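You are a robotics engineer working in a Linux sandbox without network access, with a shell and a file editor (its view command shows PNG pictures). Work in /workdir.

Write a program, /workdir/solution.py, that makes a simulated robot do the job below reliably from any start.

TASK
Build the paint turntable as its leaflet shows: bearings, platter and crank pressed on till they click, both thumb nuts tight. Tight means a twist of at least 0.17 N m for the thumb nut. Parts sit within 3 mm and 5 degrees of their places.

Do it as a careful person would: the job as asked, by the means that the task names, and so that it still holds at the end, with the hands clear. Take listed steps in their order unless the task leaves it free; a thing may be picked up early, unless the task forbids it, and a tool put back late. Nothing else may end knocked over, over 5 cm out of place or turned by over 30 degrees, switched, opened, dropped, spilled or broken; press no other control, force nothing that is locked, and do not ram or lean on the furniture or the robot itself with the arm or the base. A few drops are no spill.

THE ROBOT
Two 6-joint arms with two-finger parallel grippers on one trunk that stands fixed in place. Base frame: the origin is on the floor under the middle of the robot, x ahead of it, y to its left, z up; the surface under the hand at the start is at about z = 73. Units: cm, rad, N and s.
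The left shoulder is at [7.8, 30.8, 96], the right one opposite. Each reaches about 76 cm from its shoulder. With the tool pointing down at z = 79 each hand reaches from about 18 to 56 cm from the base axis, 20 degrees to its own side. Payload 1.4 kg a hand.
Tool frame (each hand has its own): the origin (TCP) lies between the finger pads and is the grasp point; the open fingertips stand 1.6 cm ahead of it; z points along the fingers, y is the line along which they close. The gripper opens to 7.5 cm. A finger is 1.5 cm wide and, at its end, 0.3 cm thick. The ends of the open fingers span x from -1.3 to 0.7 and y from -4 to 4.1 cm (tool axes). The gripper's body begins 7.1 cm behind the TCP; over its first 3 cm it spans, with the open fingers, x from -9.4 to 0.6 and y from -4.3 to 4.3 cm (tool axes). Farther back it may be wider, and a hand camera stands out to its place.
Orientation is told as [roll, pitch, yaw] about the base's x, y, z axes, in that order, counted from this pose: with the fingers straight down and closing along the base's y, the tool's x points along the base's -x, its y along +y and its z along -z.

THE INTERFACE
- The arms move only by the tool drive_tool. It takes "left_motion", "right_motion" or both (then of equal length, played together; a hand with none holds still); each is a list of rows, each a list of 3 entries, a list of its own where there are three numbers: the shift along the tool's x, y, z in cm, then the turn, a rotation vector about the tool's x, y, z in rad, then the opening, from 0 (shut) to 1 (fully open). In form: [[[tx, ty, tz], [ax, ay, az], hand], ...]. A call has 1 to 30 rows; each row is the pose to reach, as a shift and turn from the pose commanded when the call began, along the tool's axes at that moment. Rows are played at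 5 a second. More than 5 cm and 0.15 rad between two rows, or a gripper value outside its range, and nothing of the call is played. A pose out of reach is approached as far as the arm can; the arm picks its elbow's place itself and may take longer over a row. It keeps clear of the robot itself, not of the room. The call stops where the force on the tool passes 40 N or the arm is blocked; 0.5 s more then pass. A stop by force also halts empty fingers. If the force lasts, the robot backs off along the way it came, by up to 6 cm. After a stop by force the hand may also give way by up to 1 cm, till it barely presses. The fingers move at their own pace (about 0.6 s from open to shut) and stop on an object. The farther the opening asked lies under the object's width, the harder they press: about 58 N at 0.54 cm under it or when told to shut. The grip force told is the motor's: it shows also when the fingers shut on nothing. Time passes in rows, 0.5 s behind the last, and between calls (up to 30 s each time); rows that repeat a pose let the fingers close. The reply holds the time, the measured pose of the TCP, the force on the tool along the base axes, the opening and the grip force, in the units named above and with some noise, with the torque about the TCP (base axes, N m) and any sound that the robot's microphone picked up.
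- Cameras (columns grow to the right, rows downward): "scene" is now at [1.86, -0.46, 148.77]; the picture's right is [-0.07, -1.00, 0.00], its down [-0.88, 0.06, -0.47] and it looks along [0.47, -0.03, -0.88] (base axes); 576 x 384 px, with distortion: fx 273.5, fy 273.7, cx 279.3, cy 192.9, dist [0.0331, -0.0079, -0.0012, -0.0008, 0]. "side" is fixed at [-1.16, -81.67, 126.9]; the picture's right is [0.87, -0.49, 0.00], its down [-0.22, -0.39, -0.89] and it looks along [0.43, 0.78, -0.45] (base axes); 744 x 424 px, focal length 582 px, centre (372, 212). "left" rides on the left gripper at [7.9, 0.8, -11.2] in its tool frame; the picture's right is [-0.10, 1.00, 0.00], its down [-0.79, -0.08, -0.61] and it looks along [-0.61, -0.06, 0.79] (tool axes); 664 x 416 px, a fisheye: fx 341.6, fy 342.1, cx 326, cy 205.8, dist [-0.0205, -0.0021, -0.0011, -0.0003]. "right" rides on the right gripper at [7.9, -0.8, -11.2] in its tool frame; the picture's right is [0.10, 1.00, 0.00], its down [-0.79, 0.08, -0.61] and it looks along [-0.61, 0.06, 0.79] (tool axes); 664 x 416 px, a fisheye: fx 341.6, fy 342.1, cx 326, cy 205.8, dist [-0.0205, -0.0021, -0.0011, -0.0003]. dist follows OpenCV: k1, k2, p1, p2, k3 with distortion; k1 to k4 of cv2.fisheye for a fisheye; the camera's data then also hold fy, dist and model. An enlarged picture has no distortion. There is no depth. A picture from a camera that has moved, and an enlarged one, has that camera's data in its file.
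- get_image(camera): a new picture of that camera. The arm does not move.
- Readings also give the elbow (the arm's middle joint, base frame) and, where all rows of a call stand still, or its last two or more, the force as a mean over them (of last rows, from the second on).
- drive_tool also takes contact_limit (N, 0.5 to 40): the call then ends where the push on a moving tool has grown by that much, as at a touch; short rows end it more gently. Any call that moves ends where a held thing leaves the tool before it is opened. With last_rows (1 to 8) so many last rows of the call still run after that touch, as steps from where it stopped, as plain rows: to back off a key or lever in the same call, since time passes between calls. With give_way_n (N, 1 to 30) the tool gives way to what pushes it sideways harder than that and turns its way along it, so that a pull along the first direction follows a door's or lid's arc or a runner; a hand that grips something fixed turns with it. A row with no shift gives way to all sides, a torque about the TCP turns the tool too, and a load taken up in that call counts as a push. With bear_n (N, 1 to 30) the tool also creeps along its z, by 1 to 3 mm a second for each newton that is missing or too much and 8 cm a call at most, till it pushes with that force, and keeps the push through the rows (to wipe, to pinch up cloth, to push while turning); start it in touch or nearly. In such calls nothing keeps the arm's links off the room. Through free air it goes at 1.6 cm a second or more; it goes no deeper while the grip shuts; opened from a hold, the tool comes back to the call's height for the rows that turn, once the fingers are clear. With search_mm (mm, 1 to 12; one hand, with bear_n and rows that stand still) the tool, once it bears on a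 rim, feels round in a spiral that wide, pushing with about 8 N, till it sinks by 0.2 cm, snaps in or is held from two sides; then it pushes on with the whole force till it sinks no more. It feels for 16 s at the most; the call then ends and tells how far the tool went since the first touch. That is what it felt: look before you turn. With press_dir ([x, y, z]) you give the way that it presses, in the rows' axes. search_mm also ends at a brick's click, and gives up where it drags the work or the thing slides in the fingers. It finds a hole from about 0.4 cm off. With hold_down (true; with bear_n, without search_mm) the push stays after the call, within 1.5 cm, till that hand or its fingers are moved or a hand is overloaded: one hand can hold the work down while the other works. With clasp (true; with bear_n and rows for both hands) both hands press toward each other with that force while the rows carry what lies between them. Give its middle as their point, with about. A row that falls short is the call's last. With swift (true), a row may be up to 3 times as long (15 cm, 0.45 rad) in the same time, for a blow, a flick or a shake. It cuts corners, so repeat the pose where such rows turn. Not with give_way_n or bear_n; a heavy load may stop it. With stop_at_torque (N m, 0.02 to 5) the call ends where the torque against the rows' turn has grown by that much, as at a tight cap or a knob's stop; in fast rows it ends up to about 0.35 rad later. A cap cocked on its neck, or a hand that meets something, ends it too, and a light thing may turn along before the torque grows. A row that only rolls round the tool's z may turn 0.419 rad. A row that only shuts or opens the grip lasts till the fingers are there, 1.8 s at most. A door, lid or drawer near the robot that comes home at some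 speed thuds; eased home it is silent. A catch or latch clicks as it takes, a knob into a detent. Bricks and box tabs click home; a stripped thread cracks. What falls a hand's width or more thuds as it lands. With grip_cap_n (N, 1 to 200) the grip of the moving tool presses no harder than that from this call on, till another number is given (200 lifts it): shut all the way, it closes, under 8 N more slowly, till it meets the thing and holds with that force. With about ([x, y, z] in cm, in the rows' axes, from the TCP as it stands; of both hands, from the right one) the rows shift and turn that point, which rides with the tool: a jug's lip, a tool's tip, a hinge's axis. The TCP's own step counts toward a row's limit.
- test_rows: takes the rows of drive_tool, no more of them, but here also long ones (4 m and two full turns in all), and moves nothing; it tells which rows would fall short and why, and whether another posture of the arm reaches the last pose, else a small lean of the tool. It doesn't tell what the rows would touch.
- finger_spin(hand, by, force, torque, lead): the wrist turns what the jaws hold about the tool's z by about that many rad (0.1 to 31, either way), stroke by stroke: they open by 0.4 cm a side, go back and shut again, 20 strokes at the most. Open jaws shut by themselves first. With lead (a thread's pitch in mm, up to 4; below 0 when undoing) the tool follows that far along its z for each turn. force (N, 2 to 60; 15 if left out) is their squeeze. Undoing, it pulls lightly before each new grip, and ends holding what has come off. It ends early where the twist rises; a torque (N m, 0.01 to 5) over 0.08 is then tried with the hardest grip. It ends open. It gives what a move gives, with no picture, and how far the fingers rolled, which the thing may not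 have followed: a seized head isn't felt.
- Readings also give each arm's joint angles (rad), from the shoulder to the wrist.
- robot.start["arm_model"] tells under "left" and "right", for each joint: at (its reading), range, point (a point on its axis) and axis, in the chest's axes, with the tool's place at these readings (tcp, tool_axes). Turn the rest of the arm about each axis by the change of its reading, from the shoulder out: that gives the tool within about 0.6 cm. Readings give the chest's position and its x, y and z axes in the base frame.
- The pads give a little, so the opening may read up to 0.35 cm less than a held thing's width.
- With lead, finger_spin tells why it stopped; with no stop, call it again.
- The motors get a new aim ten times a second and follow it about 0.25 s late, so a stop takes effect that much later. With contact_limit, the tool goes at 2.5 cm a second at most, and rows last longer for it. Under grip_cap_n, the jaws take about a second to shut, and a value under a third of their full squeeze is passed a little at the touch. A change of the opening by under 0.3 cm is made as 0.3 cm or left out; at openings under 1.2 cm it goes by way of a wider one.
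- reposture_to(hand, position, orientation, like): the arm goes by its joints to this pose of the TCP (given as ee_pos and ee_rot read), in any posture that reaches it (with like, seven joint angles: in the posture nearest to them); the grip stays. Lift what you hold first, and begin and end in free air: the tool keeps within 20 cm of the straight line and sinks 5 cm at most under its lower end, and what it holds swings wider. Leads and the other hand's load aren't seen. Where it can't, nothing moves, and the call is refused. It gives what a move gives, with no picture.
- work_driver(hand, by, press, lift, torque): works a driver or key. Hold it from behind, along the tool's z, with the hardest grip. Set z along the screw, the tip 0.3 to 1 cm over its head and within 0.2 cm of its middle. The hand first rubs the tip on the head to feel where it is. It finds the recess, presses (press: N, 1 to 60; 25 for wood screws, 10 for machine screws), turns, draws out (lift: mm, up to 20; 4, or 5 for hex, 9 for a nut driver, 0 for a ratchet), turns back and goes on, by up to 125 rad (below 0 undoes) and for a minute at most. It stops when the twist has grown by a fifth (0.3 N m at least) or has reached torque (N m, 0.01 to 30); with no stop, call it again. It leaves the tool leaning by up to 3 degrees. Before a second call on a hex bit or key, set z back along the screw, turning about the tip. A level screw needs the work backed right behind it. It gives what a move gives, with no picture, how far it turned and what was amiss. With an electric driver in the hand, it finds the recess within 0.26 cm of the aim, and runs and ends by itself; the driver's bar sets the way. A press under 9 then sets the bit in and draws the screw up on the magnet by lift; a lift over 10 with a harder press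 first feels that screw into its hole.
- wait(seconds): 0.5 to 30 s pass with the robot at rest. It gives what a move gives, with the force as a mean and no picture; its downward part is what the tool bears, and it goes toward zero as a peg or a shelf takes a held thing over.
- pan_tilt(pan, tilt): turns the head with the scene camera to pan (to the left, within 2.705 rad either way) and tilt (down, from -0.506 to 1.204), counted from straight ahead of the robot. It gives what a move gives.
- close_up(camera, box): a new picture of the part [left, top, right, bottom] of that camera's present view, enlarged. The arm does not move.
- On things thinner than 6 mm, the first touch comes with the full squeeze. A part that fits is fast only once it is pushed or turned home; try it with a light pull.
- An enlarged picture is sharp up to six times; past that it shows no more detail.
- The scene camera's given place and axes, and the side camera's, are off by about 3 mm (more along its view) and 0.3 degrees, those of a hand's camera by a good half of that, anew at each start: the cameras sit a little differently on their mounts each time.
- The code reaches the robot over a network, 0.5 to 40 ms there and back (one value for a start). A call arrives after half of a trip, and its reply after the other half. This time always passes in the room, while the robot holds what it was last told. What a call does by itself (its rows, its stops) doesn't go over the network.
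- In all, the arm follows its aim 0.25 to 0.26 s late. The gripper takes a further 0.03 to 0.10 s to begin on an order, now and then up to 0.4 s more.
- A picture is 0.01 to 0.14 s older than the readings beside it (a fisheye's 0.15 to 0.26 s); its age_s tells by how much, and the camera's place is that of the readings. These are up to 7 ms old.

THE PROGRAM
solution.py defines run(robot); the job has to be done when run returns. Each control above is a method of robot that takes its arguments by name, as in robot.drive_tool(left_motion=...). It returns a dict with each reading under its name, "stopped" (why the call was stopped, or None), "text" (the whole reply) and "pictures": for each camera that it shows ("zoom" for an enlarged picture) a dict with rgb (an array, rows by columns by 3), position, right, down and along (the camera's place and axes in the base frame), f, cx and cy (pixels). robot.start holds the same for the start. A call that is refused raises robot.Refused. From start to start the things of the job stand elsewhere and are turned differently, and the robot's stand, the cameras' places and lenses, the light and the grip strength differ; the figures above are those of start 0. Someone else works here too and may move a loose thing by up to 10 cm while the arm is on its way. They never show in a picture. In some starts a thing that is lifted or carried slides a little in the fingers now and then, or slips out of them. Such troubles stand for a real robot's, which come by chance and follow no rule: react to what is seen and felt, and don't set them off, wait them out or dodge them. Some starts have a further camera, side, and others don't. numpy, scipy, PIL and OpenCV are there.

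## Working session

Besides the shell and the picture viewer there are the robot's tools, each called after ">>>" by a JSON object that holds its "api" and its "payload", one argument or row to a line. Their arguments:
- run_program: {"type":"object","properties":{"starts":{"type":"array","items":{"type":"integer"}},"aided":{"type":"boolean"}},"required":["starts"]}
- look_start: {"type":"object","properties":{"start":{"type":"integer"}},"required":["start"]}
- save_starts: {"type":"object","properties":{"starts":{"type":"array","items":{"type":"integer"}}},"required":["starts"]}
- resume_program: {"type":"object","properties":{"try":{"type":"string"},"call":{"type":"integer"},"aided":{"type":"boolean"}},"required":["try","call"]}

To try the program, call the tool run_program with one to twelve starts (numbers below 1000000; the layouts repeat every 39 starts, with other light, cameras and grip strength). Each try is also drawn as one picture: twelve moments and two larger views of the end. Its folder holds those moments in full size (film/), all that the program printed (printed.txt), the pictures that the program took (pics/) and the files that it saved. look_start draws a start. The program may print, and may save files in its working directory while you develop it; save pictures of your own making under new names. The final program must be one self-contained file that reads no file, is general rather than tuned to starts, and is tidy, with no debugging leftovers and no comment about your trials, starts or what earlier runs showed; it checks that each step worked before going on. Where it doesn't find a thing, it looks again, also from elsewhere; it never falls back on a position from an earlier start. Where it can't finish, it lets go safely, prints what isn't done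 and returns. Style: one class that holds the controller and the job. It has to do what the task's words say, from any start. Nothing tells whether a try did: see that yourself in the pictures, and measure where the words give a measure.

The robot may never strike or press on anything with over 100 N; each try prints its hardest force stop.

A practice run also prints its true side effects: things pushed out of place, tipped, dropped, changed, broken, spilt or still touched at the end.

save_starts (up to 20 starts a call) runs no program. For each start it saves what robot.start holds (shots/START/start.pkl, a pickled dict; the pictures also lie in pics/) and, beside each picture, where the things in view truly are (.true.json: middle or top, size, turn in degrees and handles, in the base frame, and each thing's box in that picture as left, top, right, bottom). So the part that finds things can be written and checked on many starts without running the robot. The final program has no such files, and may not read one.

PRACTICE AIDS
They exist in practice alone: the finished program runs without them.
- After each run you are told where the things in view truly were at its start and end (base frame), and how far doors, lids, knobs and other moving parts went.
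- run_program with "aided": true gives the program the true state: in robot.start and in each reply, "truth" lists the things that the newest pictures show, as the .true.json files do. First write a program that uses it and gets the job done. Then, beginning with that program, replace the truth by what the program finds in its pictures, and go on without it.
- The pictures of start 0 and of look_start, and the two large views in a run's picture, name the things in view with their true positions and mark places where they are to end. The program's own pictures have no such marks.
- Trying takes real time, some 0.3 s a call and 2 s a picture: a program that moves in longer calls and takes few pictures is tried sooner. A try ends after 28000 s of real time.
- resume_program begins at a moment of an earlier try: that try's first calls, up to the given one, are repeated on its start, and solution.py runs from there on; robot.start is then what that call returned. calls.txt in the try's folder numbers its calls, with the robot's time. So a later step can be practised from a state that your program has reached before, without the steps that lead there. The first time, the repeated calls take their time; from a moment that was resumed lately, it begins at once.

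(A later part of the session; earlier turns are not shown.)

```bash
cd /workdir && cat src/40_planning* && cat dev/t42.py
```

```text
# ---------------------------------------------------------------- room for the hand

MARGINS = np.array([0, 0.25, 0.5, 0.75, 1.0, 1.5, 2.0, 3.0])
HOVER = 5.5
TILTS = np.array([-25, -16, -8, 0, 8, 16, 24, 32, 40, 46]) * DEG
TIPS = np.array([[x, y, 1.6] for x in (-0.55, 0.62) for y in (-0.5, 0.5)])


def solids_of(parts):
    return [(part.place, part.kind.bulk) for part in parts]


def raised(heights, things):
    """A height map with the (pose, pieces) of things added."""
    heights = heights.copy()
    for place, pieces in things:
        for piece in pieces:
            corners = apply(place, piece)
            cells = cv2.convexHull(np.round((corners[:, 1::-1] - GRID_ORIGIN[::-1]) / CELL * 16).astype(np.int32))
            mask = cv2.fillConvexPoly(np.zeros(GRID_SHAPE, np.uint8), cells, 1, cv2.LINE_8, 4) > 0
            heights[mask] = np.maximum(heights[mask], corners[:, 2].max() - TABLE)
    return heights


def widened(heights):
    """A height map grown by each of the margins; the bare table does not count."""
    heights = np.where(heights > 0, heights, -9).astype(np.float32)
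    return np.dstack([cv2.dilate(heights, disc(margin / CELL)) for margin in MARGINS])


def gaps(obstacles, tools, points):
    """For each tool pose, the distance of each of the hand's points from the obstacles, and its height."""
    points = carried(tools, points)
    heights = points[..., 2] - TABLE
    rows, columns = cell_of(points)
    near = heights < obstacles[rows, columns, -1] + MARGINS[-1]
    above = np.maximum(heights[near][:, None] - obstacles[rows[near], columns[near]], 0)
    distances = np.full(heights.shape, MARGINS[-1])
    distances[near] = np.minimum(np.hypot(above, MARGINS).min(1), MARGINS[-1])
    return distances, heights


def out_of_sight(obstacles, point, eyes):
    """For each of the eyes, whether something on the table hides a point from it."""
    rays = point + np.linspace(0.12, 0.8, 24)[:, None, None] * (eyes - point)
    return (obstacles[(*cell_of(rays), 0)] > rays[..., 2] - TABLE).any(0)


def in_front(thing, point, eye):
    """Whether a thing lies on the eye's side of a point."""
    corners = thing.kind.corners
    nearest = np.clip(apply(inv(thing.place), point), corners.min(0), corners.max(0))
    return (apply(thing.place, 0.95 * nearest + 0.05 * thing.kind.middle) - point) @ (eye - point) > 0


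def platform_gaps(arm, angles, points):
    """For each set of readings, how much more room the hand has from the robot's platform than the robot demands."""
    beyond = (carried(forward(arm, angles)[0], points) - arm.origin)[..., ::2] - PLATFORM_EDGE
    distances = norm(np.maximum(beyond, 0), axis=2) + np.minimum(beyond.max(2), 0)
    return (distances - np.where(points[:, 0] > 2, 1.1, 1.7)).min(1) - arm.berth


def off_table(tools, width, part=None):
    """Tool poses raised as far as needed to keep the fingertips off the table, whose height a part on it tells best."""
    table = min(apply(part.place, part.kind.corners)[:, 2].min(), TABLE + 0.3) if part else TABLE
    tools = np.array(tools).reshape(-1, 4, 4)
    lowest = (tools[:, 2, :3] @ (TIPS * [1, width, 1]).T).min(1) + tools[:, 2, 3]
    tools[:, 2, 3] += np.maximum(table + 0.22 - lowest, 0)
    return tools


def rate(arm, tools, opening, obstacles):
    """The cost of each tool pose (infinite if the arm can't take it and rise from it) and its joint angles."""
    costs, angles = np.full(len(tools), np.inf), np.zeros((len(tools), 6))
    wrists = tools[:, :3, 3] - 24 * tools[:, :3, 2] - 4.4 * tools[:, :3, 0]
    chosen = np.flatnonzero((tools[:, 2, 2] < -0.3) & (norm(wrists[:, :2] - arm.points[0, :2], axis=1) < 58))
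    if len(chosen):
        angles[chosen], room = solve_joints(arm, tools[chosen], offset=arm.offset)
        chosen, room = chosen[room > 0.05], room[room > 0.05]
    if len(chosen):
        above, room_above = solve_joints(arm, pose(HOVER * UP) @ tools[chosen], angles[chosen], arm.offset)
        points = hand_points(opening)
        spare = np.minimum(*(platform_gaps(arm, each, points[points[:, 2] < -2]) for each in (angles[chosen], above)))
        room = np.minimum(room, room_above + 0.03)
        distances, heights = gaps(obstacles, tools[chosen], points)
        distances = np.where(points[:, 2] < 0.6, np.minimum(distances, np.maximum(heights, 0)), distances)
        costs[chosen] = (0.5 * np.exp(-distances / 0.22).sum(1) + 6 * np.exp(-distances.min(1) / 0.3)
                         + 40 * (distances.min(1) < 0.1) + 4 * np.exp(-room / 0.08) + 4 * np.exp((0.5 - above[:, 2]) / 0.2)
                         + 5 * np.exp(-spare / 0.6) + np.where((room > 0.05) & (spare > -0.2), 0, np.inf))
    return costs, angles


def grip_pose(kind, place, heading, tilt):
    """The tool's pose in a part's frame, with the pads on the part and the fingertips no lower than it allows."""
    drop = max((TIPS - PAD) @ [np.sin(tilt), 0, np.cos(tilt)])
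    return tool_pose((place, 0, kind.hold.floor + drop), heading, tilt) @ pose(-PAD)


def upright_tilt(grips):
    """The tool's tilt at which a part that has this pose in the tool's frame stands most upright."""
    return np.arctan2(-grips[..., 0, 2], -grips[..., 2, 2])


def least_lean(grips):
    """The least lean with which a part in this grip can be set down on the table."""
    tilts = np.clip(upright_tilt(grips), -24 * DEG, 42 * DEG)
    return np.arccos(np.clip(-grips[..., 0, 2] * np.sin(tilts) - grips[..., 2, 2] * np.cos(tilts), -1, 1))


def overturned(part):
    return lean(part.place) > part.kind.hold.settles + 5 * DEG


def upside_down(part):
    return lean(part.place) > 150 * DEG


def opening_for(width):
    return min(width + 1.8, 7.5)


def standing_grips(part):
    """Groups of (tool poses, width, opening, cost) for the grips in which a part is put on its seat.

    If there is room, the fingers open wider than a gear's teeth, so that they cannot tip it over.
    """
    kind, width = part.kind, part.kind.hold.width
    holds = np.array([grip_pose(kind, place, heading, tilt) for place in kind.hold.places
                      for heading in kind.hold.headings or np.arange(24) * 15 * DEG for tilt in TILTS])
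    tools = (part.place if kind.hold.headings else swung(part.place)) @ holds
    openings = [(opening_for(2 * kind.corners[:, 0].max() - 0.5), 0), (opening_for(width), 5)] if kind in GEARS \
        else [(opening_for(width), 0)]
    return [] if overturned(part) else [(tools, width, opening, cost) for opening, cost in openings]


def lying_grips(part):
    """Groups of (tool poses, width, opening, cost) for grips across a part that does not stand."""
    kind, axes, rolls = part.kind, part.place[:3, :3].T, [0]
    if lean(part.place) < 12 * DEG:
        return []
    if kind is CRANK:
        spans = [([axes[axis]], middle, width) for axis, middle, width in CRANK_SPANS if abs(axes[axis, 2]) < 0.3]
    elif kind is COVER:
        spans = [([line], (0, 0, 0.4), width) for line, width in zip(axes[1:], (3.2, 0.8)) if abs(line[2]) < 0.3]
    else:
        radii = norm(kind.corners[:, :2], axis=1)
        lines = ring(1, 0, corners=24)[:12] if abs(axes[2, 2]) > 0.98 else [np.cross(UP, axes[2])]
        spans = [(lines, (0, 0, kind.corners[radii > radii.max() - 0.02, 2].mean()), 2 * radii.max())]
        rolls = [0] if len(lines) > 1 else [0, -0.2, 0.2, -0.4, 0.4]
    return [(np.array([pose(apply(part.place, middle), roll * axes[2])
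                       @ tool_pose((0, 0, 0), np.arctan2(line[1], line[0]) + side, tilt) @ pose(0.2 * UP - PAD)
                       for line in lines for side in (-np.pi / 2, np.pi / 2) for tilt in np.arange(-28, 57, 4) * DEG]),
             width, opening_for(width), 8 * abs(roll) + 8 * (kind is CRANK and width < 1.5))
            for lines, middle, width in spans for roll in rolls]


def runs_into(part, tools, opening):
    """For each tool pose, whether the open fingers would run into the part that they are to take."""
    points = hand_points(opening)
    points = np.hstack([carried(inv(part.place) @ lifted(tools, height), points[points[:, 2] > -2.5]) for height in (0, 0.7)])
    faces = [ConvexHull(piece).equations for piece in part.kind.bulk]
    return np.any([((points @ each[:, :3].T + each[:, 3]).max(2) < 0.15).any(1) for each in faces], 0)


def moved_with(kind, tool, old, new):
    """A tool pose that follows a part from its old pose to its new one, but not a round part's turn about its axis."""
    if kind.hold.headings:
        return new @ inv(old) @ tool
    return pose(new[:3, 3], np.cross(old[:3, 2], new[:3, 2])) @ pose(-old[:3, 3]) @ tool


def squared(kind, grip, pivot):
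    """A part's pose in the tool's frame once the pads have centred its pivot and turned it flat against them."""
    if kind.hold.headings:
        across = grip[:3, np.abs(grip[1, :3]).argmax()]
        across = across * np.sign(across[1])
    else:
        across, pivot = np.array([0, 1, 0]) - grip[1, 2] * grip[:3, 2], pivot * UP
    pivot = apply(grip, pivot)
    return pose(pivot * [1, 0, 1], np.cross(across / norm(across), [0, 1, 0])) @ pose(-pivot) @ grip


def sits(step, local):
    """Whether a part with this pose on the base is at its place, or started there if it has yet to be driven home."""
    allowance = step.entry - step.seat[2, 3] - 0.1 if step.kind in (NUT, *CLICKING) else 0.25
    return local is not None and abs(local[2, 3] - step.seat[2, 3]) < allowance and lean(local) < 0.1


def tight(twists):
    """Whether these readings of a nut's twist, good to about 0.06 N m each, bear out the 0.17 N m that is asked."""
    second, highest = sorted([0, 0, *twists])[-2:]
    return highest > 0.27 or second > 0.2
exec(open('/workdir/dev/load.py').read())
class Stop(Exception): pass
def spy(b):
    def play(arm,aims,opening=None,squeeze=200):
        aims=np.array(aims); pts=hand_points(max(arm.width,opening or 0))
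        print('  rows',len(aims),'gap',platform_gaps(arm,aims,pts))
        arm.read=b._goal.copy(); arm.aim=aims[-1]
    b.play=play
    f=b.follow
    def follow(arm,path,*a,**k):
        b._goal=path[-1]; print('  path gap',platform_gaps(arm,path[::3],hand_points(arm.width))); f(arm,path,*a,**k)
    b.follow=follow
b=builder('041_start45/ck0135'); spy(b); R,L=b.arms; st=b.steps[2]
p=b.loose(BEARING)[0]; pl=b.plan(p,st); print(pl.arm.name,pl.cost); b.hover(pl.arm,pl.tool,HOVER,opening=4.4); b.tried=[pl]
R.read=np.array([42.86,1.35,146.56,26.37,84.71,-42.59])*DEG; R.aim=R.read.copy(); R.width=4.4
p.place=pose((21.92,-17.05,73.13)); pl=b.plan(p,st); print(pl.arm.name,pl.cost); b.hover(pl.arm,pl.tool,HOVER,opening=4.4); b.tried.append(pl)
R.read=PARK.copy(); p.place=pose((22.17,-17.39,73)); pl=b.plan(p,st); print(pl.arm.name,pl.cost); b.hover(pl.arm,pl.tool,HOVER,opening=4.4)
print('33'); b.base.place=pose((39.73,-23.19,74.6)); L.offset*=0; L.origin*=0
L.read=np.array([57.76,47.41,73.9,28.89,90.12,-1.69])*DEG; L.aim=L.read.copy(); L.width=7.5
b.view_from_above(L,b.base.place[:3,3],0.8,0.15)
```

```bash
cd /workdir && cat src/50_control* && wc -l src/*
```

```text
HEAD_POSES = 2 * [(-0.12, 1.04), (-0.12, 1.12), (0.1, 1.0), (-0.3, 1.0), (-0.12, 0.96)]
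CROWDED = 45  # a grip that costs more would touch something
STROKE_STEP, STROKE_OPENING = 7.5 * DEG, 3.8
THREADED = 1.5  # turns after which a nut cannot be lifted off


class Setback(Exception):
    """A step did not work and may be tried again."""


class Builder:
    """Controls both arms and carries out the job."""

    def __init__(self, robot):
        self.robot, self.step, self.clicked = robot, None, False
        self.arms = [make_arm(name, robot.start) for name in ('right', 'left')]
        self.take_readings(robot.start)
        self.lenses = robot.start['pictures']
        for arm in self.arms:
            arm.mount = inv(self.tool_of(arm)) @ camera_of(self.lenses[arm.name])
        self.base, self.parts, self.fixtures = None, [], []
        self.tried, self.absent = [], []  # in the present step: the grips tried, and the parts not found where they seemed to be
        self.clutter, self.bare = np.zeros(GRID_SHAPE), None
        self.steps = [SimpleNamespace(kind=kind, seat=pose((x, 0, z)), entry=entry, part=None, done=False, doubted=False,
                                      turns=0.0, idle=[], twists=[]) for kind, x, z, entry in LEAFLET]

    # ------------------------------------------------------------ moving

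    def take_readings(self, reply):
        self.reply = reply
        self.clicked |= 'snap' in reply['text']
        for arm in self.arms:
            turn = Rotation.from_euler('xyz', reply[arm.name + '_ee_rot']) * Rotation.from_rotvec((0, np.pi, 0))
            tool = pose(reply[arm.name + '_ee_pos'] + arm.origin, turn.as_rotvec())
            arm.read = solve_joints(arm, tool, np.array(reply[arm.name + '_joint angles'])[JOINTS])[0][0]
            arm.width = reply[arm.name + '_grip_width']

    def tool_of(self, arm):
        """Where the tool truly is, by the readings and the calibration."""
        return forward(arm, arm.read + arm.offset)[0]

    def speeds_of(self, arm, point):
        """How a point that rides with the tool shifts and turns with each joint."""
        tool, jacobian = forward(arm, arm.read + arm.offset)
        jacobian[:3] += np.cross(jacobian[3:], point - tool[:3, 3], axis=0)
        return jacobian

    def play(self, arm, aims, opening=None, squeeze=FULL_GRIP):
        """Commands the joint angles of each row in turn."""
        if opening is not None:
            arm.opening = float(np.clip(opening, 0, 7.5))
        options, arm.squeeze = {} if squeeze == arm.squeeze else {'grip_cap_n': squeeze}, squeeze
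        for first in range(0, len(aims), 30):
            chunk = np.clip(aims[first:first + 30], *arm.stops.T)
            steps = [twist(step) for step in inv(forward(arm, arm.aim)[0]) @ forward(arm, chunk)[0]]
            rows = [[step[:3].tolist(), step[3:].tolist(), arm.opening / 7.5] for step in steps]
            self.take_readings(self.robot.drive_tool(**{arm.name + '_motion': rows}, **options))
            if self.reply['stopped'] or 'out of reach' in self.reply['text']:
                arm.aim = arm.read.copy()
                arm.berth = min(arm.berth + 0.4 * ("robot's body" in self.reply['text']), 1.6)
                raise Setback(f"the {arm.name} arm stopped: {self.reply['stopped'] or 'out of reach'}")
            arm.aim = chunk[-1]

    def paced(self, arm, aims, speed):
        """Rows from the present aim through these aims, easing in and out, with the tool no faster than speed."""
        aims = np.array([arm.aim, *aims])
        tools = forward(arm, aims)[0]
        shifts = norm(np.diff(tools[:, :3, 3], axis=0), axis=1)
        turns = Rotation.from_matrix(tools[1:, :3, :3] @ tools[:-1, :3, :3].transpose(0, 2, 1)).magnitude()
        swings = np.abs(np.diff(aims, axis=0))[:, :5].max(1)
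        cost = np.max([shifts / (0.2 * speed), turns / 0.125, swings / (0.009 * speed)], 0)
        cost = np.r_[0, np.cumsum(cost + 1e-9)]
        count = int(cost[-1] + 1) + (cost[-1] > 1.5)
        steps = np.minimum(1, np.minimum(np.arange(1, count + 1), np.arange(count, 0, -1)) / 2)
        marks = np.cumsum(steps) / steps.sum() * cost[-1]
        return list(np.array([np.interp(marks, cost, joint) for joint in aims.T]).T)

    def follow(self, arm, path, speed, opening=None, free=True):
        """Takes the joints along a path, aiming ahead by what friction and sag hold back; in free air it learns these."""
        way = np.sign(np.gradient(path, axis=0)) * (np.ptp(path, axis=0) > 0.15 * DEG)
        aims = path + arm.sag + way * arm.friction
        self.play(arm, self.paced(arm, aims, speed) + [aims[-1]], opening)
        if free:
            miss = np.clip(path[-1] - arm.read, -DEG, DEG) * (np.abs(path[-1] - path[len(path) // 2]) > 0.5 * DEG)
            arm.sag += 0.4 * miss
            arm.friction += 0.12 * miss * way[-1]

    def path_through(self, arm, tools):
        """Joint readings that take the tool from where it is through these poses, or as near to them as it gets."""
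        path, room = solve_joints(arm, tools, arm.read, arm.offset)
        path[0] = arm.read
        for k in np.flatnonzero(room[1:] < -0.02) + 1:
            path[k] = nearest_joints(arm, tools[k], path[k - 1])
        return path

    def glide(self, arm, tool, speed=8.0, opening=None, free=True):
        """Moves the tool along a straight line."""
        self.follow(arm, self.path_through(arm, between(self.tool_of(arm), tool, 7)), speed, opening, free)

    def rise(self, arm, height=HOVER, speed=10.0):
        self.glide(arm, lifted(self.tool_of(arm), height), speed, free=False)

    def settle(self, arm):
        """Waits till the arm stands still."""
        for _ in range(4):
            before = self.tool_of(arm)
            self.take_readings(self.robot.wait(seconds=0.5))
            if norm((self.tool_of(arm) - before)[:3, 3]) < 0.1:
                return

    def relax(self, arm, opening=None, rows=1):
        """Aims at where the arm is, so that it presses on nothing."""
        self.play(arm, self.paced(arm, [arm.read + arm.sag], 12) + [arm.read + arm.sag] * rows, opening)

    def anchor(self, arm):
        """Makes the robot's aim known again after a stop, by sending the arm to where it is."""
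        self.settle(arm)
        arm.aim = arm.read.copy()
        self.take_readings(self.robot.reposture_to(
            hand=arm.name, position=self.reply[arm.name + '_ee_pos'], orientation=self.reply[arm.name + '_ee_rot'],
            like=self.reply[arm.name + '_joint angles']))

    def heights(self, without=None):
        """The height map of all that stands on the table."""
        things = [part for part in [self.base, *self.parts] if part is not without and all(part is not arm.held for arm in self.arms)]
        return raised(self.clutter, solids_of(things) + self.fixtures)

    def obstacles(self, without=None):
        return widened(self.heights(without))

    def parked(self, arm):
        return np.abs(arm.read - PARK).max() < 0.1

    def park(self, arms):
        for arm in arms:
            if not self.parked(arm):
                self.travel(arm, PARK)

    def travel(self, arm, goal, opening=None):
        """Goes by the joints to a pose, arching over what stands in between; the other arm makes room first."""
        if goal is not PARK:
            self.park([other for other in self.arms if other is not arm])
        shares = np.linspace(0, 1, 31)[:, None]
        path = straight = arm.read + shares * (goal - arm.read)
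        if self.bare is not None:
            points, obstacles, best = hand_points(max(arm.width, opening or 0)), self.obstacles(), -np.inf
            if arm.held:
                points = np.vstack([points, apply(arm.grip, skin(arm.held.kind.bulk, 1.0))])
            for lift, fold in ((0, 0), (0.06, 0), (0.12, 0.03), (0.2, 0.05), (0.2, 0.2), (0.1, -0.15), (0.32, 0.1), (0.1, -0.3), (0.45, 0.3)):
                arch = straight + np.sin(np.pi * shares) ** 0.6 * [0, -lift, fold, 0, 0, 0]
                distances, heights = gaps(obstacles, forward(arm, arch + arm.offset)[0], points)
                room = np.minimum(np.minimum(distances, heights - 1).min(1), 1 + 2 * platform_gaps(arm, arch, points))
                spare = (room - np.minimum(2.5, np.minimum(room[0] + 8 * shares, room[-1] + 8 - 8 * shares)[:, 0]))[1:-1].min()
                if spare > best + 0.05:
                    path, best = arch, spare
                if spare > -0.1:
                    break
        self.follow(arm, path, 20, opening)

    def hover(self, arm, tool, height, guess=None, opening=None):
        """Travels to so high above a tool pose."""
        self.travel(arm, solve_joints(arm, lifted(tool, height), guess, arm.offset)[0][0], opening)

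    def nudge(self, arm, point, target, turn=None, lever=1, tolerance=0.03):
        """Brings a point of the tool over a target by short pulses of the wrist, which its friction turns into fine steps.

        Over means on the arc along which the shoulder alone lowers it. turn is a wanted turn about the vertical,
        which counts as a shift at the end of lever.
        """
        first, joints = self.tool_of(arm), [3, 4] if turn is None else [3, 4, 5]
        wanted = before = None
        for _ in range(8):
            tool = self.tool_of(arm)
            now = apply(tool, point)
            speeds = self.speeds_of(arm, now)
            onto_level = np.c_[np.eye(2), -speeds[:2, 1] / speeds[2, 1]]
            error, effect = onto_level @ (target - now), onto_level @ speeds[:3, joints]
            if turn is not None:
                error = np.r_[error, lever * (turn - twist(tool @ inv(first))[5])]
                effect = np.vstack([effect, lever * speeds[5, joints]])
            if wanted is not None:
                gone = np.linalg.solve(effect, before - error)
                arm.breakaway[joints] += np.clip(np.sign(wanted) * (wanted - gone), -0.15 * DEG, 0.15 * DEG) * (wanted != 0)
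                arm.breakaway = np.clip(arm.breakaway, arm.friction, arm.friction + 1.2 * DEG)
            if norm(error) < tolerance:
                return
            wanted, before = np.linalg.solve(effect, error), error
            wanted *= np.abs(wanted) * norm(effect, axis=0) > 0.4 * tolerance
            pulse, centre = np.zeros(6), arm.read + arm.sag
            pulse[joints] = np.sign(wanted) * (arm.breakaway[joints] + np.minimum(np.abs(wanted) / 0.45, 2.2 * DEG))
            lead_in = self.paced(arm, [centre], 12) if np.abs(arm.aim - centre)[:3].max() > 0.4 * DEG else []
            self.play(arm, lead_in + [centre + pulse, centre + np.pad(wanted, (3, 3 - len(joints)))])

    def pushing(self, arm, point, force):
        """The aim with which the arm, staying where it is, pushes down at a point with this force."""
        deflection = -force * self.speeds_of(arm, point)[2] / STIFFNESS
        return arm.read + arm.sag + deflection + np.clip(deflection, -arm.friction, arm.friction)

    def lower(self, arm, depth, force=0.0):
        """Lowers the tool by the shoulder alone, which leaves the wrist as it was set. Going up, it learns the sag."""
        speed = self.speeds_of(arm, self.tool_of(arm)[:3, 3])[2, 1]
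        aim, goal = arm.read + arm.sag, arm.read[1] - depth / speed
        aim[1] -= (depth + (1 if depth >= 0 else -1) * abs(speed) * arm.friction[1]) / speed + force * speed / STIFFNESS[1]
        self.play(arm, self.paced(arm, [aim], 3) + [aim])
        if depth < 0:
            arm.sag[1] += 0.7 * np.clip(goal - arm.read[1], -DEG, DEG)
   181 src/10_geometry.py
    58 src/20_shapes.py
    91 src/25_parts.py
   234 src/30_vision.py
   189 src/35_survey.py
   194 src/40_planning.py
   208 src/50_control.py
   132 src/55_looking.py
   262 src/60_handling.py
    86 src/65_placing.py
   156 src/70_fitting.py
    65 src/75_nuts.py
    70 src/80_job.py
     4 src/90_run.py
  1930 total
```

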